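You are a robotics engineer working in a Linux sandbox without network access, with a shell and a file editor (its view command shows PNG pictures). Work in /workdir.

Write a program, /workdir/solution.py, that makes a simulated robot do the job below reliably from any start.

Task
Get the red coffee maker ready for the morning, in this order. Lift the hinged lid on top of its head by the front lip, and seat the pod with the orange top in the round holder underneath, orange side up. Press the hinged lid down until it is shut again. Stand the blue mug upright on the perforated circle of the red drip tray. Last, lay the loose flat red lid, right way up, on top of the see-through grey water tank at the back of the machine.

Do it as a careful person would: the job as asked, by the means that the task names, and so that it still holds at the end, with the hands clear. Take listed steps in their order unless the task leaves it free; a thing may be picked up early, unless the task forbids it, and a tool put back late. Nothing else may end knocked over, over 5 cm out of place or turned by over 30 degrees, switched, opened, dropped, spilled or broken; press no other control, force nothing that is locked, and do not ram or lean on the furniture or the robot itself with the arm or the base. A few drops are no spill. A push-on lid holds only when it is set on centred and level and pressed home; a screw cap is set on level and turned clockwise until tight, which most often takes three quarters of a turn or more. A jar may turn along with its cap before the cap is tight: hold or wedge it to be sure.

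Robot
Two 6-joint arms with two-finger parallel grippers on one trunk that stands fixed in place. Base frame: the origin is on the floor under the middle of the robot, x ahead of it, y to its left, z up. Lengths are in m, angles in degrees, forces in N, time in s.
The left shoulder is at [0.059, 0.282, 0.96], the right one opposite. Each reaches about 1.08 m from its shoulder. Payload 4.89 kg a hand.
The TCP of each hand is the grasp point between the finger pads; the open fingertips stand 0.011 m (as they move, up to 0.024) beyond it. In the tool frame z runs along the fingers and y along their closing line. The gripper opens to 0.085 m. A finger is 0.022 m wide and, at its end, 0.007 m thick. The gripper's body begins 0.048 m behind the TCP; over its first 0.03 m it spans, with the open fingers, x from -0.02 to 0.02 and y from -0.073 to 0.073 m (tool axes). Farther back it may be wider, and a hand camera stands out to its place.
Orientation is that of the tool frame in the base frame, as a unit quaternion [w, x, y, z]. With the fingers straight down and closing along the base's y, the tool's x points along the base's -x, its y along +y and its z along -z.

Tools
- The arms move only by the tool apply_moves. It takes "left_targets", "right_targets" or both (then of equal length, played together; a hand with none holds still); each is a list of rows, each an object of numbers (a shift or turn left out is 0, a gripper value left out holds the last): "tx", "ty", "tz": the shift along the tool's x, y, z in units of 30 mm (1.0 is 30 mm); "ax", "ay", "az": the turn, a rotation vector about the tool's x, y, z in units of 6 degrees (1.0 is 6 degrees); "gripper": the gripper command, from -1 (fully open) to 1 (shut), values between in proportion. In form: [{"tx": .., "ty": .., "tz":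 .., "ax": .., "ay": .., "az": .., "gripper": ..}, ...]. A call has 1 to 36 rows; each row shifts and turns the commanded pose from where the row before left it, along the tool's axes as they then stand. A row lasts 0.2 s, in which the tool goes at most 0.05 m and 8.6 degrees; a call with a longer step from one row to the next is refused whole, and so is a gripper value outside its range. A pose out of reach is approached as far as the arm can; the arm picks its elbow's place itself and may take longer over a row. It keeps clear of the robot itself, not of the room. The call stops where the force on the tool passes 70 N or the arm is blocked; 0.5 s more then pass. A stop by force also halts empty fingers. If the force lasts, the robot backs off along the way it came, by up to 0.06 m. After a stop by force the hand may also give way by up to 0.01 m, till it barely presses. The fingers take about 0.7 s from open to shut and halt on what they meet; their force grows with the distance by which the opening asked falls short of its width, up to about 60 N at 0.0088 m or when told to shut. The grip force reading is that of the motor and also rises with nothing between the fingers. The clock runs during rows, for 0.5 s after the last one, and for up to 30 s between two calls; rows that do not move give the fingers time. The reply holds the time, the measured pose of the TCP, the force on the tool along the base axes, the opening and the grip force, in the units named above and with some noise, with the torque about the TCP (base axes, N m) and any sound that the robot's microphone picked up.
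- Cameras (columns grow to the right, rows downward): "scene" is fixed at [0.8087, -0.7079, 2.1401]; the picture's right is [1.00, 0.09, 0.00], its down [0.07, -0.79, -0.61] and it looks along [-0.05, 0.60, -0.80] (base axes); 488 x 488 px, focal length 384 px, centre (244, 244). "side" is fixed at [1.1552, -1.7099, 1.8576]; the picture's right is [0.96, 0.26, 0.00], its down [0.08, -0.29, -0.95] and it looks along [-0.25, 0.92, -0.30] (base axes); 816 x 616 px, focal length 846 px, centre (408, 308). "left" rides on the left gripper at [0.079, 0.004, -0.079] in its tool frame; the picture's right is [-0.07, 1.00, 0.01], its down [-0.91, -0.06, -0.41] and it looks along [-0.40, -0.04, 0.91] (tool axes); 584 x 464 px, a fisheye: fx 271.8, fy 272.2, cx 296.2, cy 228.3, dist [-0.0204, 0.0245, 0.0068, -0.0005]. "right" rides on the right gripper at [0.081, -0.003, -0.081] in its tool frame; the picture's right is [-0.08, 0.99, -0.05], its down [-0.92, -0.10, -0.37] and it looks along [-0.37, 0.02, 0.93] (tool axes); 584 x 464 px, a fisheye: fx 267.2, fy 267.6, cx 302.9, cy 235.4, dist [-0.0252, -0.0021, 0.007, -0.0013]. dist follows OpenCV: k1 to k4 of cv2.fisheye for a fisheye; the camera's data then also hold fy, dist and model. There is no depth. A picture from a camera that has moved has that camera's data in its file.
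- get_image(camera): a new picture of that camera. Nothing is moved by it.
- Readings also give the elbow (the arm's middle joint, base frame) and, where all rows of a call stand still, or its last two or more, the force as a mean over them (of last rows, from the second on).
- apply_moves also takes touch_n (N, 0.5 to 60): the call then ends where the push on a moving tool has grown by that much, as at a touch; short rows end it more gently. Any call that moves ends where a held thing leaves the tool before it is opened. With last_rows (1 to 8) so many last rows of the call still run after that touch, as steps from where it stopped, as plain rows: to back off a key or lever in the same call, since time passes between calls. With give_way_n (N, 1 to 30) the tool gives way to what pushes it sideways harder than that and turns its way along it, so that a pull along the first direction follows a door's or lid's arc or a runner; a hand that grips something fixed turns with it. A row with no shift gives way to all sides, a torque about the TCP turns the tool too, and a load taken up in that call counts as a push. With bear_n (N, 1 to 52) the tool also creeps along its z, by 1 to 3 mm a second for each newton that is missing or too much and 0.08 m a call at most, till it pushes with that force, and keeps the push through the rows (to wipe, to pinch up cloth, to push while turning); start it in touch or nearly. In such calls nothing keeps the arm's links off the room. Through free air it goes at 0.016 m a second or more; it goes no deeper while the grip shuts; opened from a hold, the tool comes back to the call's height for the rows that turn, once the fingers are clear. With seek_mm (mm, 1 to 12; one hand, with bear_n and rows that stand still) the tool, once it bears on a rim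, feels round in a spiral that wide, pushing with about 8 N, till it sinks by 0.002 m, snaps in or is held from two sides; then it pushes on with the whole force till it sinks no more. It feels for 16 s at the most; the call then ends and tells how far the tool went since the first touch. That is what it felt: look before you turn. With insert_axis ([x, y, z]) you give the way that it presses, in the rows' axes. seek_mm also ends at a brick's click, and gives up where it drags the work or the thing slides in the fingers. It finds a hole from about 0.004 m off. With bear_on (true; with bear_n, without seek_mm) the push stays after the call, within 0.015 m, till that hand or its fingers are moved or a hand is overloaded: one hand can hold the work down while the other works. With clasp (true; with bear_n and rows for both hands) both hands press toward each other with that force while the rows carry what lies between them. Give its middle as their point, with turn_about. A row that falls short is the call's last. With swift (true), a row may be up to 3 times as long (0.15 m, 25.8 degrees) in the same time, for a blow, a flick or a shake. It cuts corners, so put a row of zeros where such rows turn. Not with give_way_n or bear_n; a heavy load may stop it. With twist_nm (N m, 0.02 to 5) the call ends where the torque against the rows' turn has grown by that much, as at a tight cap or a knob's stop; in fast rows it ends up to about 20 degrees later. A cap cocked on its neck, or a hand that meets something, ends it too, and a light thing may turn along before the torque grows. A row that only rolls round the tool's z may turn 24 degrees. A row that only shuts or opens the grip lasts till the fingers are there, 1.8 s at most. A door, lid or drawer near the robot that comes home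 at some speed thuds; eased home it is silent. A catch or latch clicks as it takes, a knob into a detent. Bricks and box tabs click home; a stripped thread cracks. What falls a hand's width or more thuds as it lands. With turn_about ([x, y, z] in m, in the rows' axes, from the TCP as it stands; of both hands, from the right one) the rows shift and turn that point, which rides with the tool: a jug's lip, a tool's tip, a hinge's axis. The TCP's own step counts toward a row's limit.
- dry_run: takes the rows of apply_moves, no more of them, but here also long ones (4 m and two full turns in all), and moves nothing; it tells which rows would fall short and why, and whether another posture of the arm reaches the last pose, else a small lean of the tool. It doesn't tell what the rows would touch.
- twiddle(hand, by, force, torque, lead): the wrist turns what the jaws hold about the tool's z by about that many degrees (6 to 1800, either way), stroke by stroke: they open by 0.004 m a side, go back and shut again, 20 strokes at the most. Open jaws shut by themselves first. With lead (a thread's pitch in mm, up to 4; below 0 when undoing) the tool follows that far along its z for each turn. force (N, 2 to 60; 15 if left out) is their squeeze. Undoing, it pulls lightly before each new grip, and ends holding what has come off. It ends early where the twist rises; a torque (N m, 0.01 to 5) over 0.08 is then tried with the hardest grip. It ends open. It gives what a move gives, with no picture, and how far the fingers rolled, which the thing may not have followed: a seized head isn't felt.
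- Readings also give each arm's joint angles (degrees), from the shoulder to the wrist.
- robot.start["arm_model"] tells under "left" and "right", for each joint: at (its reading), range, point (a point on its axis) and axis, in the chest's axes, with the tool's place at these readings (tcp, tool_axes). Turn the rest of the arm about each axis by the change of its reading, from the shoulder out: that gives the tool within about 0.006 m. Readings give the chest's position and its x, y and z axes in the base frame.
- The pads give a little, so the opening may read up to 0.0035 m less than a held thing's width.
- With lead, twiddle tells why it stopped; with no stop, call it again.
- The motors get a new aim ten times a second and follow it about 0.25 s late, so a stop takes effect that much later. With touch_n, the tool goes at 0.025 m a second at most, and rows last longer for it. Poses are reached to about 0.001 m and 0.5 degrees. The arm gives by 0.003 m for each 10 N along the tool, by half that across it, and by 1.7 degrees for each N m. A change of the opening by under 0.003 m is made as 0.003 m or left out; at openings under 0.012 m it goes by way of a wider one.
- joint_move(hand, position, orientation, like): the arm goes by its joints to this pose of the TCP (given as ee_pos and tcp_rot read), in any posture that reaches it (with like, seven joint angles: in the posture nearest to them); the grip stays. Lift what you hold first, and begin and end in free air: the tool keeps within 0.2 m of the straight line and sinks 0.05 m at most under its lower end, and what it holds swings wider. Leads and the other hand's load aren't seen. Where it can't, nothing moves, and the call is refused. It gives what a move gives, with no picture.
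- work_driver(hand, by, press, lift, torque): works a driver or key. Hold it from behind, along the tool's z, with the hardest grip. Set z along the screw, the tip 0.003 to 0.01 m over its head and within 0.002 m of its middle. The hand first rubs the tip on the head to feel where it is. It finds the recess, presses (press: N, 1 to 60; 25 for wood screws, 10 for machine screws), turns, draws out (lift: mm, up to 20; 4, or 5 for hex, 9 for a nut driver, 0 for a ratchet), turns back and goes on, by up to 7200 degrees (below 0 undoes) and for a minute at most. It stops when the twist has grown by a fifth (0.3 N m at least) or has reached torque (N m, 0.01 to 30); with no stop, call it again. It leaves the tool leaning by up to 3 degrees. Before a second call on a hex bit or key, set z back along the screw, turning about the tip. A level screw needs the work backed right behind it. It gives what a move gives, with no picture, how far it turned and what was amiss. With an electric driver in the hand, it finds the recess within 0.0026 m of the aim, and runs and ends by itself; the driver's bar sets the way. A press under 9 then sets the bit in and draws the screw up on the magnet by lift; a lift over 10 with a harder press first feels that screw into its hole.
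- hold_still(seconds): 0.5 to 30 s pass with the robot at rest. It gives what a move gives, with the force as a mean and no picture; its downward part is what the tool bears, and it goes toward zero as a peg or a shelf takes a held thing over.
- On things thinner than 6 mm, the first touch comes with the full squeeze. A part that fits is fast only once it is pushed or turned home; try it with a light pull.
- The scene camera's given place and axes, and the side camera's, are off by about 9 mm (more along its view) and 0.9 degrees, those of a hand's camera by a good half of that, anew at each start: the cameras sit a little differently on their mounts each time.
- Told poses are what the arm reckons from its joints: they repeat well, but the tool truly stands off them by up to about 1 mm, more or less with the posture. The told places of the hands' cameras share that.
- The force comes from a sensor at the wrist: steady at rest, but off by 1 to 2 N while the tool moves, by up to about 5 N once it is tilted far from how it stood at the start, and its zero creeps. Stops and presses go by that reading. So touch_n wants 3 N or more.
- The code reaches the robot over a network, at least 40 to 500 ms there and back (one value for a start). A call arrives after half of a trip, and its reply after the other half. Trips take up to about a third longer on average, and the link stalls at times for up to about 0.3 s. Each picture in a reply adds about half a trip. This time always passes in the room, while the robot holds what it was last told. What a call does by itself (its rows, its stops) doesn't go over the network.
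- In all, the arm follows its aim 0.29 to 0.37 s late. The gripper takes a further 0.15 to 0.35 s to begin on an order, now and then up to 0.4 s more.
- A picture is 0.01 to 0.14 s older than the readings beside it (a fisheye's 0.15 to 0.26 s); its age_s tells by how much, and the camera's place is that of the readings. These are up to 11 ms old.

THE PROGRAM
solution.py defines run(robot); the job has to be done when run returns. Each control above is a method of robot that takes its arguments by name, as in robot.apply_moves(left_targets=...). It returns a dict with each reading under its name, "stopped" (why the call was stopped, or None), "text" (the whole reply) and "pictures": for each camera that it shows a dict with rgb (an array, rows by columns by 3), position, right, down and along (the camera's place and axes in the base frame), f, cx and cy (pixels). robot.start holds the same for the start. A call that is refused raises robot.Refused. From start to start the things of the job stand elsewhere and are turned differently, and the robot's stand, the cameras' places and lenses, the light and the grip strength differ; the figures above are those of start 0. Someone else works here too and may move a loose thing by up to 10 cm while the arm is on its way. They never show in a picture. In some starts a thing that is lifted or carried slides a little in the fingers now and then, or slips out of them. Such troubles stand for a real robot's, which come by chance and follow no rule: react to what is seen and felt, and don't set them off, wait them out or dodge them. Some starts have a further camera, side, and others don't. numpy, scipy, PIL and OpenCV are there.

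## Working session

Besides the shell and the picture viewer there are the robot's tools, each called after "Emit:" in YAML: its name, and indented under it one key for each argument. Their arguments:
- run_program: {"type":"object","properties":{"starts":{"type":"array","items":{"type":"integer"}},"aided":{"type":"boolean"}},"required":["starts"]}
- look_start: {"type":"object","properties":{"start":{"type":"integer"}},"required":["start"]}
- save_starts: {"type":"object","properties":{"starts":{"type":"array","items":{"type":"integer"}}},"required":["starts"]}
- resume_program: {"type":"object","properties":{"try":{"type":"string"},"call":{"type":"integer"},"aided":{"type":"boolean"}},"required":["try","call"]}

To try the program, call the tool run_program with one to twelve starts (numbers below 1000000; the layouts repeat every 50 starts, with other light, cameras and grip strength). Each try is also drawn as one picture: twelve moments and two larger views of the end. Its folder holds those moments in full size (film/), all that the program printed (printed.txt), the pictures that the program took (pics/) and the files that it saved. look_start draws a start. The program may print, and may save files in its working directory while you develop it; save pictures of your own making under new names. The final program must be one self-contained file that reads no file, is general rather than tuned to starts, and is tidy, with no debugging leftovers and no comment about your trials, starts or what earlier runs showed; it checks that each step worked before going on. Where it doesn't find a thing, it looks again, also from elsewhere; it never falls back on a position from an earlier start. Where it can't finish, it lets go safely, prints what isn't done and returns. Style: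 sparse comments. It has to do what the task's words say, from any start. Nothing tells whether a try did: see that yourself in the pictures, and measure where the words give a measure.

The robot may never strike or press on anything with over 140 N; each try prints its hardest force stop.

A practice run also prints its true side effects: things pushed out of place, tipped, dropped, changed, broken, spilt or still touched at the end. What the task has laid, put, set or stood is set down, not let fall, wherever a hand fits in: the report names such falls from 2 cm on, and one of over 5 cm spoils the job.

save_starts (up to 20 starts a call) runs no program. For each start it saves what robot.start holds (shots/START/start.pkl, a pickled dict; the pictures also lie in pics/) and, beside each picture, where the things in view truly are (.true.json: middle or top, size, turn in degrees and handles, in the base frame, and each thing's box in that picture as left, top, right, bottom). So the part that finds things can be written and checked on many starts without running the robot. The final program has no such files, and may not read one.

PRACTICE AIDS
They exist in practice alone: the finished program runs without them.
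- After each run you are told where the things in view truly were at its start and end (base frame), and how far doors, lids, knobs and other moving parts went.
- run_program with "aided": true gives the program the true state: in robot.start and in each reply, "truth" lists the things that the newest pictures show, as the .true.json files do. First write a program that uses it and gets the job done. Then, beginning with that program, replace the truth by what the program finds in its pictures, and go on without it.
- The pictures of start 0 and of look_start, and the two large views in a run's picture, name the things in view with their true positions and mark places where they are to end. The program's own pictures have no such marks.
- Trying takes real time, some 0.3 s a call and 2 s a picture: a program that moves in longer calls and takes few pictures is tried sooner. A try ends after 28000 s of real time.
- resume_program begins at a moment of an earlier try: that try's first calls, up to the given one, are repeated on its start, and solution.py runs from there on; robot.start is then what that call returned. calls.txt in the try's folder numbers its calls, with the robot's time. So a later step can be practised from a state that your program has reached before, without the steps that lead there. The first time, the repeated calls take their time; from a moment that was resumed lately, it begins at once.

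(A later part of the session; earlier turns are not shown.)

```bash
cd /workdir/dev; cat parts/30_vision.py parts/40_things.py
```

```text
# ---------------------------------------------------------------- pictures and outlines

def told_pose(picture):
    axes = np.array([picture["right"], picture["down"], picture["along"]]).T
    return pose(picture["position"], Rotation.from_matrix(axes).as_matrix())


class View:
    """A picture with its camera's model; mount is the shared correction of that camera's told pose."""

    def __init__(self, name, picture, mount, tcp=None, gap=None, arms=()):
        self.name, self.mount, self.tcp, self.gap, self.arms = name, mount, tcp, gap, arms
        self.rgb = np.asarray(picture["rgb"], np.float32)
        self.told = told_pose(picture)
        self.pivot = np.zeros(3) if tcp is None else apply(inverse(self.told) @ tcp, (0.005, 0, -0.008))
        self.focal = np.array([picture["f"], picture.get("fy", picture["f"])])
        self.centre = np.array([picture["cx"], picture["cy"]]) - 0.5
        self.dist = np.array(picture["dist"]) if picture.get("model") == "fisheye" else None
        self.size = np.array(self.rgb.shape[1::-1])
        self.rgb = self.rgb * self.white_balance()
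        self.masks = {}

    def white_balance(self):
        pixels = self.rgb[::3, ::3].reshape(-1, 3)
        pale = pixels[(pixels.min(1) > 0.62 * pixels.max(1)) & (pixels.max(1) > 40) & (pixels.max(1) < 250)]
        if len(pale) < 200:
            return np.ones(3, np.float32)
        white = np.median(pale[pale.sum(1) >= np.percentile(pale.sum(1), 60)], 0)
        return (white.mean() / white * np.clip(190 / white.mean(), 0.7, 2.0)).astype(np.float32)

    def camera(self, mount=None):
        mount = self.mount if mount is None else mount
        return self.told @ pose(self.pivot + mount[:3], cv2.Rodrigues(np.radians(mount[3:]))[0]) @ pose(-self.pivot)

    def bend(self, angle):
        return angle * np.polyval([*self.dist[::-1], 1.0], angle * angle)

    def project(self, points, mount=None):
        c = apply(inverse(self.camera(mount)), points)
        if self.dist is None:
            scale = 1 / np.maximum(c[..., 2], 1e-3)
        else:
            r = np.hypot(c[..., 0], c[..., 1]) + 1e-12
            scale = self.bend(np.minimum(np.arctan2(r, c[..., 2]), 1.5)) / r
        return c[..., :2] * scale[..., None] * self.focal + self.centre

    def rays(self, pixels):
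        xy = (np.asarray(pixels, float) - self.centre) / self.focal
        if self.dist is not None:
            r = np.linalg.norm(xy, axis=-1, keepdims=True) + 1e-12
            angles = np.linspace(0, 1.45, 300)
            xy = xy / r * np.tan(np.interp(r, self.bend(angles), angles))
        return unit(np.concatenate([xy, np.ones_like(xy[..., :1])], -1)) @ self.camera()[:3, :3].T

    def on_plane(self, pixels, height):
        eye, rays = self.camera()[:3, 3], self.rays(pixels)
        return eye + rays * ((height - eye[2]) / np.minimum(rays[..., 2:], -1e-3))

    def inside(self, pixels, border=4):
        ok = ((pixels >= border) & (pixels < self.size - 1 - border)).all(-1)
        if self.dist is not None:
            ok &= np.linalg.norm(pixels - self.centre, axis=-1) < self.size[0] / 2 - 12 - border
        return ok

    def sample(self, image, pixels):
        flat = np.asarray(pixels, np.float32).reshape(-1, pixels.shape[-2], 2)
        values = cv2.remap(image, flat[..., 0], flat[..., 1], cv2.INTER_LINEAR, borderMode=cv2.BORDER_REPLICATE)
        return values.reshape(pixels.shape[:-1] + image.shape[2:])

    def mask(self, colour):
        if colour not in self.masks:
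            channels = np.moveaxis(cv2.GaussianBlur(self.rgb, (0, 0), 0.7), 2, 0)
            self.masks[colour] = COLOURS[colour](*channels).astype(np.float32)
        return self.masks[colour]

    def hidden(self, parts=()):
        """Where these parts, the arms or the camera's own fingers are in the way."""
        if "arms" not in self.masks:
            self.masks["arms"] = self.paint([ball[:3] + ball[3] * BALL for ball in self.arms
                                             if unit(apply(inverse(self.told), ball[:3]))[2] > 0.35])
            self.masks["arms"] |= ~self.inside(np.indices(self.size).T, 0)
        if self.tcp is not None:
            parts = list(parts) + placed(self.tcp, finger_cover(self.gap))
        return cv2.dilate(self.paint(parts) | self.masks["arms"], np.ones((5, 5), np.uint8)).astype(np.float32)

    def hulls(self, parts):
        """For each convex part, the indices of the corners that make its outline."""
        eye = self.camera()[:3, 3]
        out = []
        for part in parts:
            rays = unit(part - eye)
            z = unit(rays.min(0) + rays.max(0))
            x = unit(np.cross(z, (0.3, 0.5, 0.1)))
            flat = rays @ np.array([x, np.cross(z, x)]).T / np.maximum(rays @ z, 0.02)[:, None]
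            out.append(cv2.convexHull((flat * 1000).astype(np.float32), returnPoints=False)[:, 0])
        return out

    def paint(self, parts):
        image = np.zeros(self.size[::-1], np.uint8)
        for part, hull in zip(parts, self.hulls(parts)):
            t = np.linspace(0, 1, 1 if self.dist is None else 5, endpoint=False)[:, None]
            ring = part[hull][:, None] * (1 - t) + part[np.roll(hull, -1)][:, None] * t
            if apply(inverse(self.told), part)[:, 2].mean() > 0:
                pixels = np.clip(self.project(ring.reshape(-1, 3)), -3000, 3000)
                cv2.fillPoly(image, [np.round(pixels * 8).astype(np.int32)], 1, shift=3)
        return image

    def outline(self, parts, spacing=3.0):
        """Points on the parts' joint outline, as (corner, next corner, share), with pixels and outward normals."""
        eye, corners = self.camera()[:3, 3], np.vstack(parts)
        firsts = np.cumsum([0] + [len(part) for part in parts])
        rings = [hull + first for hull, first in zip(self.hulls(parts), firsts)]
        a, b = np.concatenate(rings), np.concatenate([np.roll(ring, -1) for ring in rings])
        owner = np.repeat(np.arange(len(rings)), [len(ring) for ring in rings])
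        inward = unit(np.cross(corners[a] - eye, corners[b] - eye))
        lengths = np.linalg.norm(unit(corners[a] - eye) - unit(corners[b] - eye), axis=1) * self.focal[0] + 1e-9
        marks = np.concatenate([[0], np.cumsum(lengths)])
        at = np.arange(spacing / 2, marks[-1], spacing)
        edge = np.searchsorted(marks, at) - 1
        share = ((at - marks[edge]) / lengths[edge])[:, None]
        points = corners[a[edge]] * (1 - share) + corners[b[edge]] * share
        beyond = unit(points - eye) - inward[edge] * 0.7 / self.focal[0]
        depth = np.minimum.reduceat(beyond @ inward.T, np.searchsorted(owner, np.arange(len(rings))), axis=1)
        pixels = self.project(points)
        along = unit(self.project(points + 1e-4 * unit(corners[b[edge]] - corners[a[edge]])) - pixels)
        normals = np.stack([along[:, 1], -along[:, 0]], 1)
        keep = (depth.max(1) < 0) & self.inside(pixels)
        return a[edge][keep], b[edge][keep], share[keep], pixels[keep], normals[keep]

    def match(self, parts, colour, reach, hidden):
        """Pairs outline points with nearby places where the colour ends."""
        a, b, share, pixels, normals = self.outline(parts, 3.0 if self.tcp is not None else 2.0)
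        if len(a):
            free = self.sample(hidden, pixels) < 0.5
            a, b, share, pixels, normals = (v[free] for v in (a, b, share, pixels, normals))
        if not len(a):
            return a, b, share, pixels, normals, 0
        found, good = (self.glaze_ends if "blue" in colour else self.colour_ends)(colour, pixels, normals, reach)
        good &= self.inside(found) & (self.sample(hidden, found) < 0.5)
        return a[good], b[good], share[good], found[good], normals[good], len(a)

    def colour_ends(self, colour, pixels, normals, reach):
        steps = np.arange(-reach - 1, reach + 1.1, 0.5)
        on = self.sample(self.mask(colour), pixels[:, None] + steps[:, None] * normals[:, None]) > 0.5
        ends = on[:, :-5] & on[:, 2:-3] & ~on[:, 3:-2] & ~on[:, 5:]
        offsets = np.where(ends, steps[2:-3] + 0.25, 1e3)
        offset = offsets[np.arange(len(pixels)), np.abs(offsets).argmin(1)]
        good = offset < 1e2
        rough = pixels + np.where(good, offset, 0)[:, None] * normals
        # The edge lies where the pixel is half the inner colour, half the outer.
        steps = np.arange(-3.5, 3.1, 0.5)
        profile = self.sample(self.rgb, rough[:, None] + steps[:, None] * normals[:, None])
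        inner, outer = profile[:, :2].mean(1), profile[:, -2:].mean(1)
        contrast = ((inner - outer) ** 2).sum(1)
        mix = ((profile - outer[:, None]) * (inner - outer)[:, None]).sum(2) / (contrast[:, None] + 1)
        fine = steps[0] - 0.25 + 0.5 * np.clip(2 * mix - 0.5, 0, 1).sum(1)
        return rough + fine[:, None] * normals, good & (contrast > 25 ** 2) & (np.abs(fine + 0.25) < 2)

    def glaze_ends(self, colour, pixels, normals, reach):
        """Blue glaze pales toward its outline, so its end is taken as the steepest rise in red beside blue."""
        away = normals if colour == "blue" else -normals
        steps = np.arange(-reach - 14, reach + 1.1, 0.5)
        line = pixels[:, None] + steps[:, None] * away[:, None]
        slope = ndimage.gaussian_filter1d(self.sample(self.rgb, line)[..., 0], 1.5, order=1, mode="nearest")
        beside = ndimage.maximum_filter1d(self.sample(self.mask("blue"), line), 25, origin=12) > 0.5
        peaks = beside & (slope == ndimage.maximum_filter1d(slope, 3)) & (np.abs(steps) <= reach)
        best = (peaks * slope / (1 + (steps / reach) ** 2)).argmax(1)
        before, top, after = (slope[np.arange(len(pixels)), best + i] for i in (-1, 0, 1))
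        offset = steps[best] + 0.25 * (after - before) / np.maximum(2 * top - before - after, 1e-3)
        return pixels + offset[:, None] * away, peaks.any(1) & (top > 3.5)


COLOURS = {
    "red": lambda r, g, b: (r > 1.36 * g + 6) & (r > 1.12 * b) & (g - b < 0.27 * (r - b)),
    "orange": lambda r, g, b: ndimage.binary_closing(
        (r > 1.3 * b + 14) & (g - b > 0.24 * (r - b)) & (g - b < 0.78 * (r - b)), np.ones((7, 7))),
    "blue": lambda r, g, b: (b > 1.18 * r + 7) & (b > 1.08 * g + 2),
}
HAND_MOUNT_SPREAD = np.array([0.0002, 0.0002, 0.0004, 0.3, 0.3, 0.15])
FIXED_MOUNT_SPREAD = np.array([0.006, 0.006, 0.013, 0.6, 0.6, 0.6])


class Fit:
    """Fits a shape's numbers to its outline in some views.

    Each term is (view, colour, shape, hidden), where shape maps the numbers to convex parts in the base frame.
    cameras holds the expected mount of each camera whose mount is to be fitted too.
    """

    def __init__(self, terms, guess, spread, reaches=(12, 8, 5, 3, 3), cameras=()):
        guess, n = np.array(guess, float), len(guess)
        views = {view.name: view for view, *_ in terms if view.name in cameras}
        slots = {name: slice(n + 6 * i, n + 6 * i + 6) for i, name in enumerate(views)}
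        prior = np.concatenate([guess] + [cameras[name] for name in views])
        spread = np.concatenate([spread] + [HAND_MOUNT_SPREAD if name in SIDES else FIXED_MOUNT_SPREAD for name in views])
        x = (np.concatenate([guess] + [view.mount for view in views.values()]) - prior) / spread

        def mount_of(view, values):
            return values[slots[view.name]] if view.name in slots else view.mount

        def errors(x):
            values, corners, out = prior + x * spread, {}, []
            for (view, _, shape, _), (a, b, share, found, normals, _) in zip(terms, matches):
                if shape not in corners:
                    corners[shape] = np.vstack(shape(values[:n]))
                points = corners[shape][a] * (1 - share) + corners[shape][b] * share
                out.append(((view.project(points, mount_of(view, values)) - found) * normals).sum(1))
            return np.concatenate(out)

        for reach in reaches:
            values = (prior + x * spread)[:n]
            matches = [view.match(shape(values), colour, reach, hidden) for view, colour, shape, hidden in terms]
            error = errors(x)
            slope = np.stack([(errors(x + 1e-3 * e) - error) / 1e-3 for e in np.eye(len(x))], 1)
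            step = np.zeros(len(x))
            for scale in np.array([1.0, 0.6, 0.4, 0.25, 0.25]) * reach:
                weight = 1 / (1 + ((error + slope @ step) / scale) ** 2) ** 2 / max(reach / 2, 1.5) ** 2
                normal = slope.T @ (slope * weight[:, None]) + np.eye(len(x))
                step = -np.linalg.solve(normal, slope.T @ (weight * error) + x)
            x = x + step
            for name, view in views.items():
                view.mount[:] = (prior + x * spread)[slots[name]]
        self.error = errors(x)
        self.values = (prior + x * spread)[:n]
        self.doubt = (np.sqrt(np.diag(np.linalg.inv(normal))) * spread)[:n]
        self.count = int((np.abs(self.error) < 1.5).sum())
        self.share = self.count / max(sum(m[-1] for m in matches), 1)


def placed(T, parts, scale=1.0):
    return [apply(T, part * scale) for part in parts]


def slab(x0, x1, y0, y1, levels, front, back):
    """A rounded rectangle (corner radii at low and high y) at each (height, inset)."""
    points = []
    for z, inset in levels:
        for quarter, (x, y, r) in enumerate(((x1, y1, back), (x0, y1, back), (x0, y0, front), (x1, y0, front))):
            angles = np.radians(90 * quarter + np.linspace(0, 90, 7 if r else 1))
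            sx, sy = (1, -1, -1, 1)[quarter], (1, 1, -1, -1)[quarter]
            r = max(r, inset)
            points.append(np.stack([x - sx * r + (r - inset) * np.cos(angles),
                                    y - sy * r + (r - inset) * np.sin(angles), z + 0 * angles], 1))
    return np.vstack(points)


CIRCLE = np.array([level(a) for a in range(0, 360, 10)])
BALL = np.array([level(a) * np.cos(e) + UP * np.sin(e) for e in np.radians(np.arange(-80, 81, 20))
                 for a in range(0, 360, 24)])


def lathe(*levels):
    return np.vstack([CIRCLE * radius + UP * z for z, radius in levels])


def block(low, high):
    return np.array([(x, y, z) for x in (low[0], high[0]) for y in (low[1], high[1]) for z in (low[2], high[2])])


def finger_cover(gap):
    """What the gripper hides in its own camera, in the tool frame."""
    half, tip = gap / 2, tip_reach(gap)
    finger = [block((-0.011, half, tip - 0.038), (0.011, half + 0.007, tip)),
              block((-0.008, half + 0.007, tip - 0.04), (0.008, half + 0.014, tip - 0.005)),
              np.vstack([block((-0.02, half + 0.003, tip - 0.05), (0.02, half + 0.033, tip - 0.039)),
                         block((-0.02, 0.005, -0.076), (0.02, 0.058 + 0.4 * half, -0.07))])]
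    return finger + [part * (1, -1, 1) for part in finger] + [block((-0.03, -0.04, -0.085), (0.03, 0.04, -0.069))]


def pad_edges(gap):
    """Points on the finger pads' edges in the tool frame, the edges' directions, and their lighter sides."""
    half, tip, side = gap / 2, tip_reach(gap), 0.0104
    root, rubber, back = tip - 0.0371, half + 0.00177, half + 0.007
    edges = (((-side, half, root + 0.002), (-side, half, tip - 0.005), (-1, 0, 0), 12),
             ((-0.007, half, tip), (0.007, half, tip), (0, 0, 1), 8),
             ((side, rubber, root + 0.002), (side, rubber, tip - 0.005), (0, 1, 0), 12),
             ((side, back, root + 0.002), (side, back, tip - 0.012), (0, -1, 0), 10),
             ((side, rubber + 0.001, root), (side, back - 0.001, root), (0, 0, 1), 6),
             ((-0.008, half, root), (0.009, half, root), (0, 0, 1), 10))
    one = np.array([(point, np.subtract(b, a), lighter) for a, b, lighter, n in edges for point in np.linspace(a, b, n)])
    return np.moveaxis(np.vstack([one, one * (1, -1, 1)]), 1, 0)


def mount_from_fingers(view):
    """How a hand's camera truly sits, from where it sees the open fingers."""
    points, *directions = pad_edges(view.gap)
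    along, lighter = (unit(view.project(apply(view.tcp, points + 1e-4 * unit(v))) - view.project(apply(view.tcp, points)))
                      for v in directions)
    normals = unit(lighter - along * (lighter * along).sum(1, keepdims=True))
    points, grey = apply(view.tcp, points), np.log(view.rgb.mean(2) + 12)
    coarse, fine = (np.gradient(cv2.GaussianBlur(grey, (0, 0), blur))[::-1] for blur in (1.5, 1.0))

    def score(slopes, pixels):
        found = np.stack([ndimage.map_coordinates(s, [pixels[..., 1], pixels[..., 0]], order=1) for s in slopes], -1)
        return np.arcsinh((found * normals).sum(-1) / 0.04).mean(-1)

    shifts = np.mgrid[-14:14.1:0.8, -14:14.1:0.8, -26:26.1:2].reshape(3, -1).T
    scores = score(coarse, view.project(points - (shifts / 1000 @ view.told[:3, :3].T)[:, None]))
    units = np.repeat([0.001, 1.0], 3)
    best = minimize(lambda x: 0.02 * x[3:] @ x[3:] - score(fine, view.project(points, x * units)),
                    [*shifts[np.argmax(scores)], 0, 0, 0], method="Powell",
                    options={"xtol": 0.02, "ftol": 1e-5, "direc": 0.2 * np.eye(6)})
    return best.x * units


# ---------------------------------------------------------------- the machine and the loose things

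class Machine:
    """Its frame: origin on the counter under the hinge, x along the hinge, y to the back.

    Lengths here are proportions, to be multiplied by the scale that the pictures give.
    """

    HINGE = np.array([0.0, 0.0, 0.298])
    BAR = np.array([0.0, -0.124, 0.3503])
    BAR_RADIUS = 0.0061
    LIP = np.array([0.0, -0.124, 0.313])
    RECESS, RECESS_RADIUS = np.array([-0.019, -0.094, 0.3048]), 0.03  # the rounded corner under the lip
    HOLDER = np.array([0.0, -0.076, 0.2572])
    HOLDER_RIM = 0.2966
    TANK_TOP = np.array([0.0215, 0.1024, 0.2713])
    FIXED = [slab(-0.0643, 0.108, -0.0303, 0.063, ((0, 0.012), (0.004, 0.004), (0.012, 0), (0.263, 0),
                                                   (0.2715, 0.004), (0.2753, 0.012)), 0.021, 0.021),
             slab(-0.0513, 0.0513, -0.1266, -0.02, ((0.1854, 0), (0.2728, 0)), 0.031, 0),
             slab(-0.049, 0.049, -0.124, 0.0, ((0.27, 0), (0.2966, 0)), 0.03, 0)]
    BOW = np.array([(0.0476, -0.0202, 0.3218), (0.0436, -0.0942, 0.3432), (0.0271, -0.1238, 0.35),
                    (-0.0271, -0.1238, 0.35), (-0.0436, -0.0942, 0.3432), (-0.0476, -0.0202, 0.3218)])
    LID = [block((-0.049, -0.1, 0.2966), (0.049, 0.0, 0.313)),
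           slab(-0.049, 0.049, -0.124, 0.0, ((0.313, 0), (0.3264, 0)), 0.03, 0),
           *(np.vstack([a + 0.0061 * BALL, b + 0.0061 * BALL]) for a, b in zip(BOW, BOW[1:]))]
    TANK = slab(-0.081, 0.081, -0.0355, 0.0355, ((-0.2713, 0), (0, 0)), 0.017, 0.017)

    def __init__(self, values):
        self.values = np.array(values, float)
        self.counter, self.yaw, self.scale, self.angle = self.values[2:]
        self.T = pose(self.values[:3], turn(UP, self.yaw))
        self.along_counter = self.T @ pose(R=turn(UP, 25.0))

    def at(self, point):
        return apply(self.T, np.array(point) * self.scale)

    def lid_frame(self, angle):
        hinge = self.HINGE * self.scale
        return self.T @ pose(hinge, turn((-1, 0, 0), angle)) @ pose(-hinge)

    def parts(self):
        return placed(self.T, self.FIXED, self.scale) + placed(self.lid_frame(self.angle), self.LID, self.scale)

    def bulk(self):
        """All that is red, in few parts."""
        parts = self.parts()
        return [parts[0], np.vstack(parts[1:3]), np.vstack(parts[3:5]),
                self.at(self.TANK * (1, 1, -0.21) + self.TANK_TOP * (1, 1, 0))]

    def tank(self):
        return [self.at(self.TANK + self.TANK_TOP)]

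    def on_counter(self, point):
        u, v, _ = apply(inverse(self.along_counter), point) / self.scale
        return -0.34 < u < 0.4 and -1.35 < v < 0.5

    def add_to(self, space, lid=True):
        k = self.scale
        space.add(self.T, (-0.065, -0.034, 0), (0.108, 0.141, 0.276), 0.016, k)
        space.add(self.T, (-0.052, -0.127, 0.185), (0.052, 0.02, 0.297), 0.03, k)
        if lid:
            for back, top in ((0.0, 0.327), (-0.025, 0.34), (-0.06, 0.356)):
                space.add(self.lid_frame(self.angle), (-0.051, -0.129, 0.297), (0.051, back, top), 0.012, k)
        # Its surroundings, with room to spare: paper roll, counter, wall, wall cupboard, tap.
        space.add(self.T, (-0.08, 0.21, 0), (0.15, 0.44, 0.36), 0.1, k)
        for low, high in (((-0.33, -2, -1.2), (1, 2, 0)), ((-2, 0.62, -1), (2, 2, 2)),
                          ((0.12, 0.25, 0.45), (2, 2, 2)), ((0.12, -0.3, 0), (0.5, -0.17, 0.52))):
            space.add(self.along_counter, low, high, 0.0, k)


class Tray:
    """Its numbers: x, y, yaw, half length, half width, height."""

    SHAPE = slab(-0.082, 0.082, -0.055, 0.055, ((0, 0.0012), (1, 0)), 0.034, 0.006) / (0.082, 0.055, 1)

    def __init__(self, machine, values=None):
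        if values is None:
            values = [*machine.at((0.019, -0.113, 0))[:2], machine.yaw, *np.array([0.082, 0.055, 0.035]) * machine.scale]
        self.values = np.array(values, float)
        self.size = self.values[3:]
        self.T = pose((*self.values[:2], machine.counter), turn(UP, self.values[2]))

    def parts(self):
        return [apply(self.T, self.SHAPE * self.size)]

    def circle(self):
        return apply(self.T, self.size * (-0.254, 0.045, 1.03))

    def add_to(self, space):
        space.add(self.T, self.size * (-1, -1, 0), self.size, 0.006)


class Thing:
    """A loose thing. Its frame has the origin in the middle of its foot and z up when it stands."""

    size = size_spread = np.zeros(0)
    least_share = 0.55
    drop, squeeze = 0.0, FULL_GAP
    offsets = ((0, -0.003), (0, 0.003), (-0.003, 0), (0.003, 0), (0, -0.0055), (0, 0.0055), (0, 0.0001))

    def __init__(self, scale):
        self.k = scale
        self.T = None

    def sits_at(self, goal):
        x, y, z = apply(inverse(goal) @ self.T, UP * self.seen_at) - UP * self.seen_at
        return (np.array([np.hypot(x, y), abs(z), lean_of(self.T)]) < self.tolerance).all()

    def outlines(self):
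        """(colour, function from the size to convex parts)."""
        return [(self.colour, self.parts)]

    def terms(self, views, state, cover=()):
        """Terms for a Fit whose numbers give the pose and size through state."""
        def shape_for(parts):
            def shape(values):
                T, size = state(values)
                return placed(T, parts(size))
            return shape

        shapes = [(colour, shape_for(parts)) for colour, parts in self.outlines()]
        return [(view, colour, shape, hidden) for view in views for hidden in [view.hidden(cover)]
                for colour, shape in shapes]


def grasp_at(R, contact, behind_tip, width, cost):
    """A grasp that has the contact point that far behind the fingertips."""
    return Grasp(pose(contact + R[:, 2] * (behind_tip - tip_reach(width)), R), width, cost)


class Pod(Thing):
    name, colour = "pod", "orange"
    yaws = symmetry = range(0, 360, 15)
    stopover_yaws = (0,)
    rise, drop, squeeze = 0.055, 0.01, 0.004
    sights, tolerance = ((15, 32),), (0.008, 0.004, 10.0)
    play = (0.004, 0.0008, 0.004, 5.0, 8.0, 5.0)

    def __init__(self, scale):
        super().__init__(scale)
        self.width, self.height = 0.049 * scale, 0.046 * scale
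        self.seen_at, self.extent = self.height, (self.width, self.width)

    def parts(self, size):
        return [lathe((self.height, self.width / 2))]

    def balls(self):
        return np.array([(0, 0, 0.018, 0.022), (0, 0, 0.033, 0.026)]) * self.k

    def add_to(self, space):
        space.add(self.T, (-0.025, -0.025, 0), (0.025, 0.025, 0.046), 0.025, self.k)

    def grasps(self):
        return [grasp_at(tool_axes(azimuth, tilt, roll), UP * self.height, 0.012, self.width, 0.03 * tilt + (roll == 0))
                for azimuth in range(0, 360, 15) for tilt in (15, 25, 35, 45, 55) for roll in (0, 180)]


class Mug(Thing):
    """Its handle points along x; its size is radius and height."""

    name, colour = "mug", "blue"
    least_share = 0.28
    yaws, symmetry, stopover_yaws = range(-195, 16, 10), (0,), range(0, 360, 45)
    rise, offsets = 0.014, ()
    sights, tolerance = ((20, 15),), (0.012, 0.007, 6.0)
    play = (0.002, 0.001, 0.002, 3.0, 6.0, 3.0)
    WALL = 0.011

    def __init__(self, scale):
        super().__init__(scale)
        self.size, self.size_spread = np.array([0.0407, 0.0995]) * scale, np.array([0.002, 0.005])
        self.seen_at, self.extent = 0.055 * scale, (0.12 * scale, 0.09 * scale)

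    @property
    def height(self):
        return self.size[1]

    def parts(self, size):
        r, h = size
        return [lathe((0, r - 0.0046), (0.002, r - 0.002), (0.006, r - 0.0006), (h - 0.002, r), (h, r - 0.002))]

    def outlines(self):
        return [("blue", self.parts), ("not blue", lambda size: [lathe((size[1] - 0.001, size[0] - 0.0007))])]

    def handle(self, angles=(-100, -67, -33, 0, 33, 67, 100)):
        (r, h), a = self.size, np.radians(angles)
        return np.stack([r + self.k * (0.006 + 0.029 * np.cos(a)), 0 * a, h * (0.55 + 0.3 * np.sin(a))], -1)

    def balls(self):
        r, h = self.size
        wall = [(*(level(a) * (r - 0.017) + UP * z), 0.02) for a in range(0, 360, 60) for z in (0.017, h - 0.017)]
        return np.array(wall + [(*point, 0.009) for point in self.handle()[1:-1]])

    def add_to(self, space):
        r, h = self.size
        space.add(self.T, (-r, -r, 0), (r, r, h), r)
        space.add(self.T, (0, -0.01, 0), (r + 0.04, 0.01, h))

    def grasps(self):
        """On the handle, or on the rim with one finger inside and the tool leaning along the wall."""
        r, h = self.size
        out = [grasp_at(tool_axes(180, tilt, 180), self.handle(100 - tilt), 0.015, 0.0125, 0.5 + abs(tilt - 55) / 20)
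               for tilt in (45, 55, 65, 75)]
        for place in range(45, 316, 15):
            for way in (-90, 90):
                for tilt in (20, 35, 42, 49, 56):
                    slope = np.tan(np.radians(tilt))
                    depth = min(0.012, 0.0105 / slope)
                    contact = level(place) * (r - self.WALL / 2) + level(place + way) * 0.004 * slope + UP * (h - depth)
                    out.append(grasp_at(tool_axes(place + way, tilt), contact, 0.01, self.WALL, 0.05 * tilt))
        return out


class TankLid(Thing):
    name, colour = "tank lid", "red"
    play = (0.004, 0.0008, 0.004, 2.0, 8.0, 2.0)
    yaws = symmetry = (0, 180)
    stopover_yaws = range(0, 180, 15)
    rise = 0.02
    sights, tolerance = ((-30, 12), (-10, 35)), (0.009, 0.003, 2.0)
    SKIRT, PLATE = 0.0065, 0.0105

    def __init__(self, scale):
        super().__init__(scale)
        self.height = 0.022 * scale
        self.seen_at, self.extent = 0.009 * scale, (0.166 * scale, 0.073 * scale)
        self.plate = slab(-0.0828, 0.0828, -0.0363, 0.0363, ((self.SKIRT, 0), (self.PLATE, 0.0005)), 0.019, 0.019) * scale

    def parts(self, size):
        return [self.plate]

    def balls(self):
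        return np.array([(x, y, 0.008, 0.012) for x in np.linspace(-0.072, 0.072, 6) for y in (-0.026, 0.026)]) * self.k

    def add_to(self, space):
        space.add(self.T, (-0.083, -0.037, 0), (0.083, 0.037, 0.02), 0.019, self.k)

    def grasps(self):
        """On the tab, the fingers' lowest corner just over the middle of the plate."""
        out = []
        for azimuth, width, cost in ((0, 0.008, 0), (180, 0.008, 0), (90, 0.04, 1.5), (270, 0.04, 1.5)):
            for tilt in (0, 12, 24, 34, 42, 50, 57, 64):
                s, c = np.sin(np.radians(tilt)), np.cos(np.radians(tilt))
                tip = UP * (self.PLATE * self.k + 0.0015 + 0.011 * s) + level(azimuth) * 0.011 * c * min(1.0, tilt / 40)
                out += [grasp_at(tool_axes(azimuth, tilt, roll), tip, 0.0, width * self.k, cost + tilt * (0.03 if roll else 0.1))
                        for roll in (0, 180) if roll or tilt < 30]
        return out
```

```bash
cd /workdir/dev; cat parts/50_find.py parts/60_job.py
```

```text
# ---------------------------------------------------------------- finding things in pictures

def blobs(mask, least):
    """The pixels (column, row) of each patch, largest first."""
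    count, labels, stats, _ = cv2.connectedComponentsWithStats(mask.astype(np.uint8))
    order = [i for i in 1 + np.argsort(-stats[1:, 4]) if stats[i, 4] >= least]
    return [np.argwhere(labels == i)[:, ::-1] for i in order[:25]]


def agreement(view, parts, colour, hidden):
    """Pixels of the parts that have the colour, less those that don't."""
    shown = view.paint(parts) > hidden
    return float((2 * view.mask(colour)[shown] - 1).sum())


def guess_machine(view):
    """The machine as one view shows it; its distance rests on its usual size."""
    red = cv2.morphologyEx(view.mask("red"), cv2.MORPH_OPEN, np.ones((3, 3), np.uint8))
    red = cv2.morphologyEx(red, cv2.MORPH_CLOSE, np.ones((9, 9), np.uint8))
    eye, best = view.camera()[:3, 3], (0.0, None)
    for pixels in blobs(red, 900)[:3]:
        target = np.zeros_like(red, bool)
        target[pixels[:, 1], pixels[:, 0]] = True
        ray = view.rays(pixels.mean(0))
        for yaw in range(-180, 180, 12):
            middle = eye + ray * 0.25 * view.focal[0] / np.sqrt(len(pixels))
            for _ in range(3):
                machine = Machine([*(middle - 0.17 * UP), yaw, 0.98, 0.0])
                drawn = view.paint(machine.parts()[:5] + Tray(machine).parts())
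                m = cv2.moments(drawn, True)
                if not m["m00"]:
                    break
                off = (ray - view.rays([m["m10"] / m["m00"], m["m01"] / m["m00"]])) * np.linalg.norm(middle - eye)
                middle = eye + (middle + off - eye) * np.sqrt(m["m00"] / len(pixels))
            score = (target & (drawn > 0)).sum() / (target | (drawn > 0)).sum()
            if score > best[0] and 0.55 < machine.counter < 1.3:
                best = score, machine
    return best[1] if best[0] > 0.6 else None


def pixel_area(view, point):
    return (np.linalg.norm(view.told[:3, 3] - point) / view.focal[0]) ** 2


def descend(misfit, steps, evaluations):
    """The change, of about the size of these steps, that makes the misfit least."""
    simplex = np.vstack([np.zeros(len(steps)), np.diag(steps)])
    return minimize(misfit, simplex[0], method="Nelder-Mead", options={"initial_simplex": simplex, "maxfev": evaluations}).x


def place_machine(machine, views, sight=None):
    """Moves a rough guess to where it covers most red and least else, first along the sight it came from."""
    hidden = [view.hidden() for view in views]
    areas = [pixel_area(view, machine.at((0, 0, 0.15))) for view in views]

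    def misfit(values):
        m = Machine([*values, machine.angle])
        parts = m.bulk() + Tray(m).parts()
        return 0.3 * (m.scale - 0.98) ** 2 - sum(a * agreement(v, parts, "red", h) for v, h, a in zip(views, hidden, areas))

    best = machine.values[:5]
    if sight is not None:
        eye = sight.camera()[:3, 3]
        best = min((np.array([*(eye + (best[:3] - eye) * far), machine.yaw, k])
                    for far in np.arange(0.74, 1.2, 0.02) for k in (0.91, 0.98, 1.05)), key=misfit)
    for size in (1.0, -0.4):
        best = best + descend(lambda change: misfit(best + change), size * np.array([0.03, 0.03, 0.03, 8, 0.04]), 80)
    return Machine([*best, machine.angle])


def aim_camera(view, machine):
    """Turns a fixed camera's mount until its picture agrees with the measured machine."""
    parts, hidden = machine.bulk() + Tray(machine).parts(), view.hidden()

    def misfit(angles):
        view.mount[3:5] = angles
        return -agreement(view, parts, "red", hidden)

    view.mount[3:5] = descend(misfit, [1.0, 1.0], 40)


def find_lid_angle(machine, views):
    """The machine with its hinged lid as the views show it."""
    options = [Machine([*machine.values[:5], angle]) for angle in range(0, 85, 4)]
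    hidden = [view.hidden(machine.parts()[:3] + Tray(machine).parts()) for view in views]
    return max(options, key=lambda m: sum(agreement(v, m.parts()[3:], "red", h) for v, h in zip(views, hidden)))


def fit_machine(machine, tray, views, spread, reaches, cameras=(), cover=()):
    def shape(values):
        return Machine(values).parts()

    def behind_tank(view):
        tank = cv2.erode(view.paint([machine.at(Machine.TANK * (1.08, 1.05, -0.24) + Machine.TANK_TOP * (1, 1, 0))]), None)
        return np.maximum(view.hidden(tray.parts() + list(cover)), cv2.dilate(tank, None, iterations=3))

    fit = Fit([(view, "red", shape, behind_tank(view)) for view in views], machine.values, spread, reaches, cameras)
    return Machine(fit.values), fit


def fit_tray(machine, tray, views, search=False):
    def shape(values):
        return Tray(machine, values).parts()

    terms = [(view, "red", shape, view.hidden(machine.parts() + machine.tank())) for view in views]
    values = tray.values
    if search:
        def misfit(change):
            parts = shape(tray.values + np.concatenate([change, np.zeros(3)]))
            return -sum(agreement(view, parts, "red", hidden) for view, _, _, hidden in terms)

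        values = values + np.concatenate([descend(misfit, [0.025, 0.025, 15.0], 70), np.zeros(3)])
    fit = Fit(terms, values, [0.01, 0.01, 6.0] + [0.004 if search else 0.0003] * 3, (10, 7, 5, 3, 3))
    return Tray(machine, fit.values), fit


def fit_standing(thing, T, views, cover, reaches, resize=True):
    """Refines a thing's place and turn. The height may give a little in the fit, but is then kept."""
    def state(v):
        return pose(T[:3, 3] + v[:3], turn(UP, v[3]) @ T[:3, :3]), v[4:]

    spread = [0.02, 0.02, 0.0005, 15.0, *thing.size_spread * (1.0 if resize else 0.02)]
    fit = Fit(thing.terms(views, state, cover), [0, 0, 0, 0, *thing.size], spread, reaches)
    fit.T, fit.size = state(fit.values)
    fit.T[2, 3] = T[2, 3]
    return fit


def fit_pose(thing, T, views, cover, about, play, reaches=(25, 18, 12, 8, 5, 4, 3)):
    """Refines a thing's whole pose; play is how far it may shift and turn in the frame about."""
    def state(v):
        return about @ pose(v[:3], cv2.Rodrigues(np.radians(v[3:]))[0]) @ inverse(about) @ T, thing.size

    fit = Fit(thing.terms(views, state, cover), np.zeros(6), play, reaches)
    fit.T = state(fit.values)[0]
    return fit


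def find_thing(thing, view, machine, tray):
    """The best fit of the thing, standing on the counter, to a patch of its colour."""
    cover = machine.parts() + machine.tank() + tray.parts() if thing.colour == "red" else []
    mask = cv2.morphologyEx(view.mask(thing.colour), cv2.MORPH_CLOSE, np.ones((3, 3), np.uint8))
    eye, fits = view.camera()[:3, 3], []
    for pixels in blobs(mask * (view.hidden(cover) < 0.5), 25):
        points = view.on_plane(pixels, machine.counter + thing.seen_at)[:, :2]
        middle, sides, angle = cv2.minAreaRect((points * 1000).astype(np.float32))
        place = np.array([*np.array(middle) / 1000, machine.counter])
        ratio = np.sort(sides)[::-1] / 1000 / thing.extent
        if not machine.on_counter(place) or ratio.min() < 0.4 or ratio.max() > 1.9:
            continue
        reach = np.clip(0.3 * thing.extent[1] * view.focal[0] / np.linalg.norm(place - eye), 4, 30)
        T = pose(place, turn(UP, angle + 90 * (sides[1] > sides[0])))
        fit = fit_standing(thing, T, [view], cover, np.geomspace(reach, 2.5, 7), resize=view.tcp is not None)
        if fit.share > thing.least_share and fit.count > 12:
            fits.append(fit)
    return max(fits, key=lambda fit: fit.share * np.sqrt(fit.count), default=None)


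def hints(thing, view, machine, tray):
    """Places on the counter where the view shows some of the thing's colour."""
    cover = machine.parts() + machine.tank() + tray.parts() if thing.colour == "red" else []
    mask = view.mask(thing.colour) * (cv2.dilate(view.hidden(cover), None, iterations=4) < 0.5)
    patches = [view.on_plane(pixels, machine.counter + thing.seen_at) for pixels in blobs(mask, 14)]
    return [p.mean(0) for p in patches if machine.on_counter(p.mean(0)) and np.ptp(p, axis=0).max() < 1.8 * thing.extent[0]]


def turn_to_handle(mug, T, views):
    """The mug's pose turned about its axis to where the views show the handle."""
    hidden = [view.hidden(placed(T, mug.parts(mug.size))) for view in views]
    bow = mug.handle()
    handle = [np.vstack([a + block((-4, -6, -4), (4, 6, 4)) / 1000, b + block((-4, -6, -4), (4, 6, 4)) / 1000])
              for a, b in zip(bow, bow[1:])]
    weights = [pixel_area(view, T[:3, 3]) for view in views]
    return max((T @ pose(R=turn(UP, yaw)) for yaw in range(0, 360, 3)),
               key=lambda U: sum(w * agreement(v, placed(U, handle), "blue", h) for v, h, w in zip(views, hidden, weights)))


# ---------------------------------------------------------------- the job

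def shortfall(value, wanted):
    """0 at or above the wanted value, rising to 1 at zero."""
    return np.clip(1 - value / wanted, 0, None) ** 2


def backed(T, distance):
    return T @ pose((0, 0, -distance))


class Job:
    def __init__(self, robot):
        self.robot = robot
        self.reply = dict(robot.start)
        self.mounts = {name: np.zeros(6) for name in robot.start["pictures"]}
        self.arms = {side: Arm(side, self) for side in SIDES}
        self.machine = self.tray = self.main = self.last_arm = None
        self.things = []
        self.caution, self.clicks = 0.0, 0

    def call(self, control, **arguments):
        try:
            reply = getattr(self.robot, control)(**arguments)
        except self.robot.Refused as refusal:
            raise Trouble(f"{control} was refused: {refusal}") from refusal
        self.reply.update(reply)
        self.clicks += "click" in reply["text"]
        return reply

    def space(self, without=None, lid=True):
        space = Space()
        chest = pose(self.reply["chest position"])
        space.add(chest, (-0.2, -0.6, -1.0), (0.2, 0.6, -0.14))
        space.add(chest, (-0.2, -0.1, -1.0), (0.1, 0.1, 0.75))
        space.extra = self.caution
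        if self.machine is not None:
            self.machine.add_to(space, lid)
            self.tray.add_to(space)
        for thing in self.things:
            if thing is not without and thing.T is not None:
                thing.add_to(space)
        return space

    def park(self, arm):
        if np.abs(arm.joints[1:5] - REST[1:5]).max() > 3:
            options = np.array([(swing, *REST[1:]) for swing in (-10, -25, 5, -40)])
            clear = arm.clearance(options, self.space(), alone=True)
            arm.travel(options[np.argmax(np.minimum(clear, 0.06))], self.space())

    def nearest_arms(self, point):
        return sorted(self.arms.values(), key=lambda arm: np.linalg.norm(arm.kin.base - point))

    # ------------------------------------------------------------ looking

    def picture(self, name):
        picture = self.call("get_image", camera=name)["pictures"][name]
        balls = []
        for arm in self.arms.values():
            centres, radii = arm.kin.balls(arm.joints, hand_balls(arm.gap))
            balls += list(np.column_stack([centres[0], radii + 0.005])[:ARM_BALLS + 3 if arm.side == name else None])
        arm = self.arms.get(name)
        return View(name, picture, self.mounts[name], arm and arm.tcp, arm and arm.gap, balls)

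    def viewpoint(self, arm, target, azimuth, elevation, distance, margin=0.035, unlike=()):
        """(cost, joint angles) for the reachable view of the target that is nearest to the wanted one."""
        wanted = level(azimuth) * np.cos(np.radians(elevation)) + UP * np.sin(np.radians(elevation))
        rolls = np.array([pose(R=turn(UP, roll) @ turn((1, 0, 0), -11)) for roll in range(0, 360, 30)]) @ inverse(arm.eye)
        poses, costs = [], []
        for a in azimuth + np.array([0, -15, 15, -32, 32, -55, 55]):
            for e in np.clip(elevation + np.array([0, -12, 12, -26]), 0, 85):
                R = tool_axes(a + 180, 90 - e)
                for factor in (1.0, 0.85, 1.25, 1.6):
                    poses.append(pose(target - R[:, 2] * distance * factor, R) @ rolls)
                    costs += [np.linalg.norm(R[:, 2] + wanted) * 3 + abs(np.log(factor)) * 4] * len(rolls)
        poses = np.vstack(poses)
        clear, q = arm.rate(poses, self.space(), hand_balls(FULL_GAP))
        costs = costs + np.abs(q - arm.joints).max(1) / 150 + shortfall(arm.kin.slack(q), 12)
        for view in unlike:
            costs += np.clip(poses[:, :3, 0] @ view.tcp[:3, 0], 0, 1) * 1.2
        costs[clear < margin] = np.inf
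        return costs.min(), q[np.argmin(costs)]

    def look(self, arm, target, azimuth, elevation, distance, **options):
        """A picture of the target from about that direction, or None if the arm can't get there."""
        cost, q = self.viewpoint(arm, target, azimuth, elevation, distance, **options)
        if not np.isfinite(cost):
            return None
        self.park(arm.other)
        arm.travel(q, self.space(), gap=FULL_GAP)
        return self.picture(arm.side)

    def look_from_base(self, target, elevation, distance, swing=0.0, arms=None, **options):
        for arm in arms or self.nearest_arms(target):
            view = self.look(arm, target, heading(arm.kin.base - target) + swing, elevation, distance, **options)
            if view is not None:
                return view
        return None

    def first_sight(self):
        for _ in range(2):
            for name in ("scene", "side", *SIDES):
                if name in self.mounts:
                    view = self.picture(name)
                    machine = guess_machine(view)
                    if machine is not None:
                        return machine, view
            for arm in self.arms.values():
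                self.park(arm)
        raise Trouble("no camera shows the coffee maker")

    def survey(self):
        """Measures the machine and the tray, and with them how the cameras truly sit."""
        rough = [self.picture(side) for side in SIDES]
        for view in rough:
            view.mount[:] = mount_from_fingers(view)
        expected = {name: mount.copy() for name, mount in self.mounts.items()}
        machine, first = self.first_sight()
        machine, views, middle = place_machine(machine, rough + [first], first), [], (0.02, -0.02, 0.17)
        self.main = arm = self.nearest_arms(machine.at(middle))[0]
        for swing, elevation in ((-10, 30), (45, 35), (-20, 10), (5, 58), (55, 15)):
            self.machine, self.tray = machine, Tray(machine)
            self.caution = (0.06, 0.035, 0.02)[min(len(views), 2)]
            view = self.look_from_base(machine.at(middle), elevation, 0.32 + 3 * self.caution, swing, [arm], unlike=views[-2:])
            views += [view] if view else []
            if len(views) <= 2:
                machine = place_machine(machine, views + rough + [first] * (len(views) < 2))
            if len(views) == 2:
                machine = find_lid_angle(machine, views)
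        if len(views) < 2:
            raise Trouble("no hand can get a view of the coffee maker")
        machine = find_lid_angle(place_machine(machine, views), views)
        aim_camera(first, machine)
        views, tray = views + rough + [first], Tray(machine)
        for reaches in ((16, 12, 9, 7, 5), (8, 5, 4, 3, 2.5, 2.5)):
            machine, fit = fit_machine(machine, tray, views, [0.03, 0.03, 0.03, 8.0, 0.04, 5.0], reaches, expected)
            tray, _ = fit_tray(machine, Tray(machine), views, search=True)
        self.machine, self.tray = machine, tray
        self.note("survey", fit)
        if fit.share < 0.35:
            raise Trouble("the pictures don't fit the coffee maker's shape")
        self.caution = 0.0
        self.things = self.pod, self.mug, self.tank_lid = [kind(machine.scale) for kind in (Pod, Mug, TankLid)]
        for thing in self.things:
            fits = [fit for view in views if (fit := find_thing(thing, view, machine, tray))]
            if fits:
                thing.T = max(fits, key=lambda fit: fit.count).T

    def recheck_machine(self, views, cover=(), lid_moved=False):
        """It stands loose, so its place is measured anew."""
        if lid_moved:
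            self.machine = find_lid_angle(self.machine, views)
        for reaches, spread in (((7, 5, 3, 2.5), 0.001), ((35, 25, 18, 12, 8, 5, 3, 2.5), 0.02)):
            spreads = [spread, spread, 1e-5, 400 * spread, 1e-5, 4.0]
            machine, fit = fit_machine(self.machine, self.tray, views, spreads, reaches, cover=cover)
            if fit.share > 0.45:
                self.machine = machine
                self.note("recheck", fit)
                return
        self.note("recheck failed", fit)

    def recheck_tray(self):
        views = [self.look_from_base(self.tray.circle(), 35, 0.3, swing, [self.main]) for swing in (0, 35)]
        tray, fit = fit_tray(self.machine, self.tray, [*filter(None, views), self.picture("scene")], search=True)
        self.note("tray", fit, (tray.circle() - self.tray.circle()) * 1000)
        if fit.share > 0.35:
            self.tray = tray

    def check_lid(self):
        """The hinged lid's angle."""
        target = self.machine.at((0, -0.04, 0.28))
        view = self.look(self.main, target, self.machine.yaw - 155, 12, 0.3)
        self.recheck_machine([self.picture("scene"), view or self.picture(self.main.side)], lid_moved=True)
        return self.machine.angle

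    def likely_places(self, thing):
        for name in ("scene", *SIDES):
            view = self.picture(name)
            fit = find_thing(thing, view, self.machine, self.tray)
            if fit:
                yield fit.T[:3, 3]
            if name == "scene" and thing.T is not None:
                yield thing.T[:3, 3]
            yield from hints(thing, view, self.machine, self.tray)[:2]
        for v in (-0.35, -0.65, -0.95, -0.1, 0.2):
            yield apply(self.machine.along_counter, np.array([-0.12, v, 0]) * self.machine.scale)

    def locate(self, thing):
        """Finds the thing on the counter and measures it from close by."""
        for tries, place in enumerate(self.likely_places(thing)):
            swing = (0, 35, -35)[tries % 3]
            for _ in range(2):
                target = np.array([*place[:2], self.machine.counter + thing.seen_at])
                view = self.look_from_base(target, 48, 0.29, swing)
                fit = view and find_thing(thing, view, self.machine, self.tray)
                if not fit:
                    break
                thing.T, moved, place = fit.T, np.linalg.norm((fit.T[:3, 3] - place)[:2]), fit.T[:3, 3]
                if moved < 0.08:
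                    break
            if fit:
                if thing is self.mug:
                    views = [view] + [self.look_from_base(target, elevation, 0.28, swing + 35, [self.arms[view.name]]) or view
                                      for elevation in (25, 78)]
                    fit = fit_standing(thing, fit.T, views[:2], [], (9, 6, 4, 3, 2.5))
                    thing.size = fit.size
                    thing.T = turn_to_handle(thing, fit.T, views + [self.picture("scene")])
                self.note("located", fit, thing)
                return
        thing.T = None
        raise Trouble(f"the {thing.name} is nowhere to be seen")

    # ------------------------------------------------------------ the hinged lid

    def best_course(self, courses, gap):
        """Of the courses (cost, lid angles, tool poses), the poses that the arm follows with most ease."""
        m, arm, best = self.machine, self.main, (np.inf, None)
        space, hand, lid = self.space(lid=False), hand_balls(gap, tips=False), Space()
        lid.add(np.eye(4), (-0.049, -0.124, 0.297), (0.049, 0.0, 0.345), 0.025, m.scale)
        for cost, angles, poses in courses:
            clear, q = arm.rate([backed(poses[0], 0.05), *poses, backed(poses[-1], 0.05)], space, hand)
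            if clear.min() < 0.004 or np.abs(np.diff(q, axis=0)).max() > 50:
                continue
            off_lid = min((lid.distance(apply(inverse(m.lid_frame(angle)) @ T, hand[:5, :3])) - hand[:5, 3]).min()
                          for angle, T in zip(angles, poses))
            cost += 2 * shortfall(arm.kin.slack(q).min(), 12) + 2 * shortfall(min(off_lid, clear.min()), 0.02)
            if off_lid > 0.004 and cost < best[0]:
                best = cost, poses
        if best[1] is None:
            raise Trouble("the hinged lid is out of reach")
        self.note("course", best[0])
        return best[1]

    def sweeps(self, point, contact, rolls, angles, pitches):
        """Courses that keep a point of the fingers on a point of the lid while it turns.

        The tool comes in from the front left and is pitched about the hinge's direction;
        pitches holds (first, last, cost) options. contact gives the finger point from the tool's axes.
        """
        m = self.machine
        places = [apply(m.lid_frame(angle), point * m.scale) for angle in angles]
        for azimuth, roll, (first, last, cost) in product(range(20, 101, 10), rolls, pitches):
            R = tool_axes(azimuth, 90, roll)
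            poses = [pose(place, m.T[:3, :3] @ turn((-1, 0, 0), pitch) @ R) @ pose(-contact(R))
                     for place, pitch in zip(places, np.linspace(first, last, len(angles)))]
            yield cost + abs(azimuth - 70) / 30, angles, poses

    def reach_in(self, poses, gap):
        """Brings the fingers to the lid; tells whether they got there."""
        arm = self.main
        self.park(arm.other)
        arm.travel(backed(poses[0], 0.05), self.space(), gap=gap)
        arm.follow([backed(poses[0], 0.01)], 0.025, touch_n=5)
        arm.follow(poses, 0.008, touch_n=5)
        self.note("in", arm.force, apart(arm.tcp, poses[-1]))
        return apart(arm.tcp, poses[-1])[0] < 0.004

    def lift_lip(self, higher):
        """Slips one finger under the lip, twists it to free the catch (a pull would tip the machine) and lifts."""
        m, gap, twist = self.machine, 0.08, 45.0
        first = m.angle * (m.angle > 1.5)
        angles = [first, first, *np.linspace(first, 41, 9)]
        stages = [(0.003, 0.0005, 0), (0.011, 0.002, 0)] + [(0.011, 0.002, twist)] * 9

        def course(azimuth, roll):
            R = tool_axes(azimuth, 90, roll)
            edge = (m.RECESS - m.RECESS_RADIUS * R[:, 2]) * m.scale + UP * higher
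            lower_tip = pose((0, -np.sign(R[2, 1]) * (gap / 2 + 0.0035), tip_reach(gap)))
            poses = [m.lid_frame(angle) @ pose(edge + depth * R[:, 2] + up * UP, R @ turn(UP, -twisted)) @ inverse(lower_tip)
                     for angle, (depth, up, twisted) in zip(angles, stages)]
            return abs(azimuth - 52) / 10, angles, poses

        poses = self.best_course((course(*way) for way in product((42, 47, 52, 57), (-90, 90))), gap)
        if self.reach_in(poses[:2], gap):
            fingertip = apply(poses[1], (0, -np.sign(poses[1][2, 1]) * (gap / 2 + 0.0035), 0))
            about = pose(fingertip, poses[1][:3, :3])
            self.main.follow([about @ pose(R=turn(UP, -part)) @ inverse(about) @ poses[1]
                              for part in np.linspace(0, twist, 16)], 0.02, 12)
            self.note("twisted", self.main.force)
            self.main.follow(poses[3:], 0.02, touch_n=10)
            self.note("swept", self.main.force, apart(self.main.tcp, poses[-1]))

    def raise_lid(self):
        """Pushes the half open lid on from below its lip."""
        def on_tips(R):
            return np.array([0.009 * R[1, 0] / max(abs(R[1, 0]), 0.2), -0.002 * np.sign(R[2, 1]), tip_reach(0)])

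        pitches = [(pitch, pitch, abs(pitch - 10) / 20) for pitch in (10, 0, -10)]
        angles = np.linspace(self.machine.angle - 4, 76, 9)
        poses = self.best_course(self.sweeps(Machine.LIP, on_tips, (-90, 90), angles, pitches), 0)
        if self.reach_in(poses[:1], 0):
            self.main.follow(poses[1:], 0.025, touch_n=8)

    def open_lid(self):
        for higher in (0, 0.0015, -0.0015, 0.003, -0.003, 0, 0):
            if self.machine.angle > 69:
                return
            if self.machine.angle < 25:
                self.lift_lip(higher)
            else:
                self.raise_lid()
            self.main.follow([backed(self.main.tcp, 0.05)], 0.06)
            self.check_lid()
        raise Trouble("the hinged lid does not open")

    def shut_lid(self):
        """Leads the lid down with the side of the shut fingers and presses until the catch takes."""
        def on_side(R):
            return np.array([-np.sign(R[2, 0]) * (0.011 + Machine.BAR_RADIUS * self.machine.scale), 0, tip_reach(0) - 0.015])

        arm = self.main
        for presses in ((10, 18), (18, 28), (28, 40), (40, 52)):
            m, clicks = self.machine, self.clicks
            pitches = [(max(m.angle + lead, 5), 5, (27 - lead) / 25) for lead in (22, 7, -8, -23, -35)]
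            poses = self.best_course(self.sweeps(m.BAR, on_side, (0, 180), np.linspace(m.angle + 7, 5, 14), pitches), 0)
            home = shifted(poses[-1], m.at(m.BAR) - apply(m.lid_frame(5), m.BAR * m.scale))
            if self.reach_in(poses[:1], 0) and not arm.follow(poses[1:], 0.025, touch_n=presses[0]):
                for press in presses:
                    if self.clicks == clicks:
                        arm.follow([home, shifted(home, -UP * (0.002 + 0.00017 * press))], 0.008, touch_n=press)
                        self.note("pressed", press, arm.force, arm.tcp[2, 3] - home[2, 3])
            arm.follow([shifted(arm.tcp, UP * 0.014), backed(shifted(arm.tcp, UP * 0.017), 0.05)], 0.05)
            if self.check_lid() < (0.8 if self.clicks == clicks else 2.0):
                return
        raise Trouble("the hinged lid does not stay shut")
```

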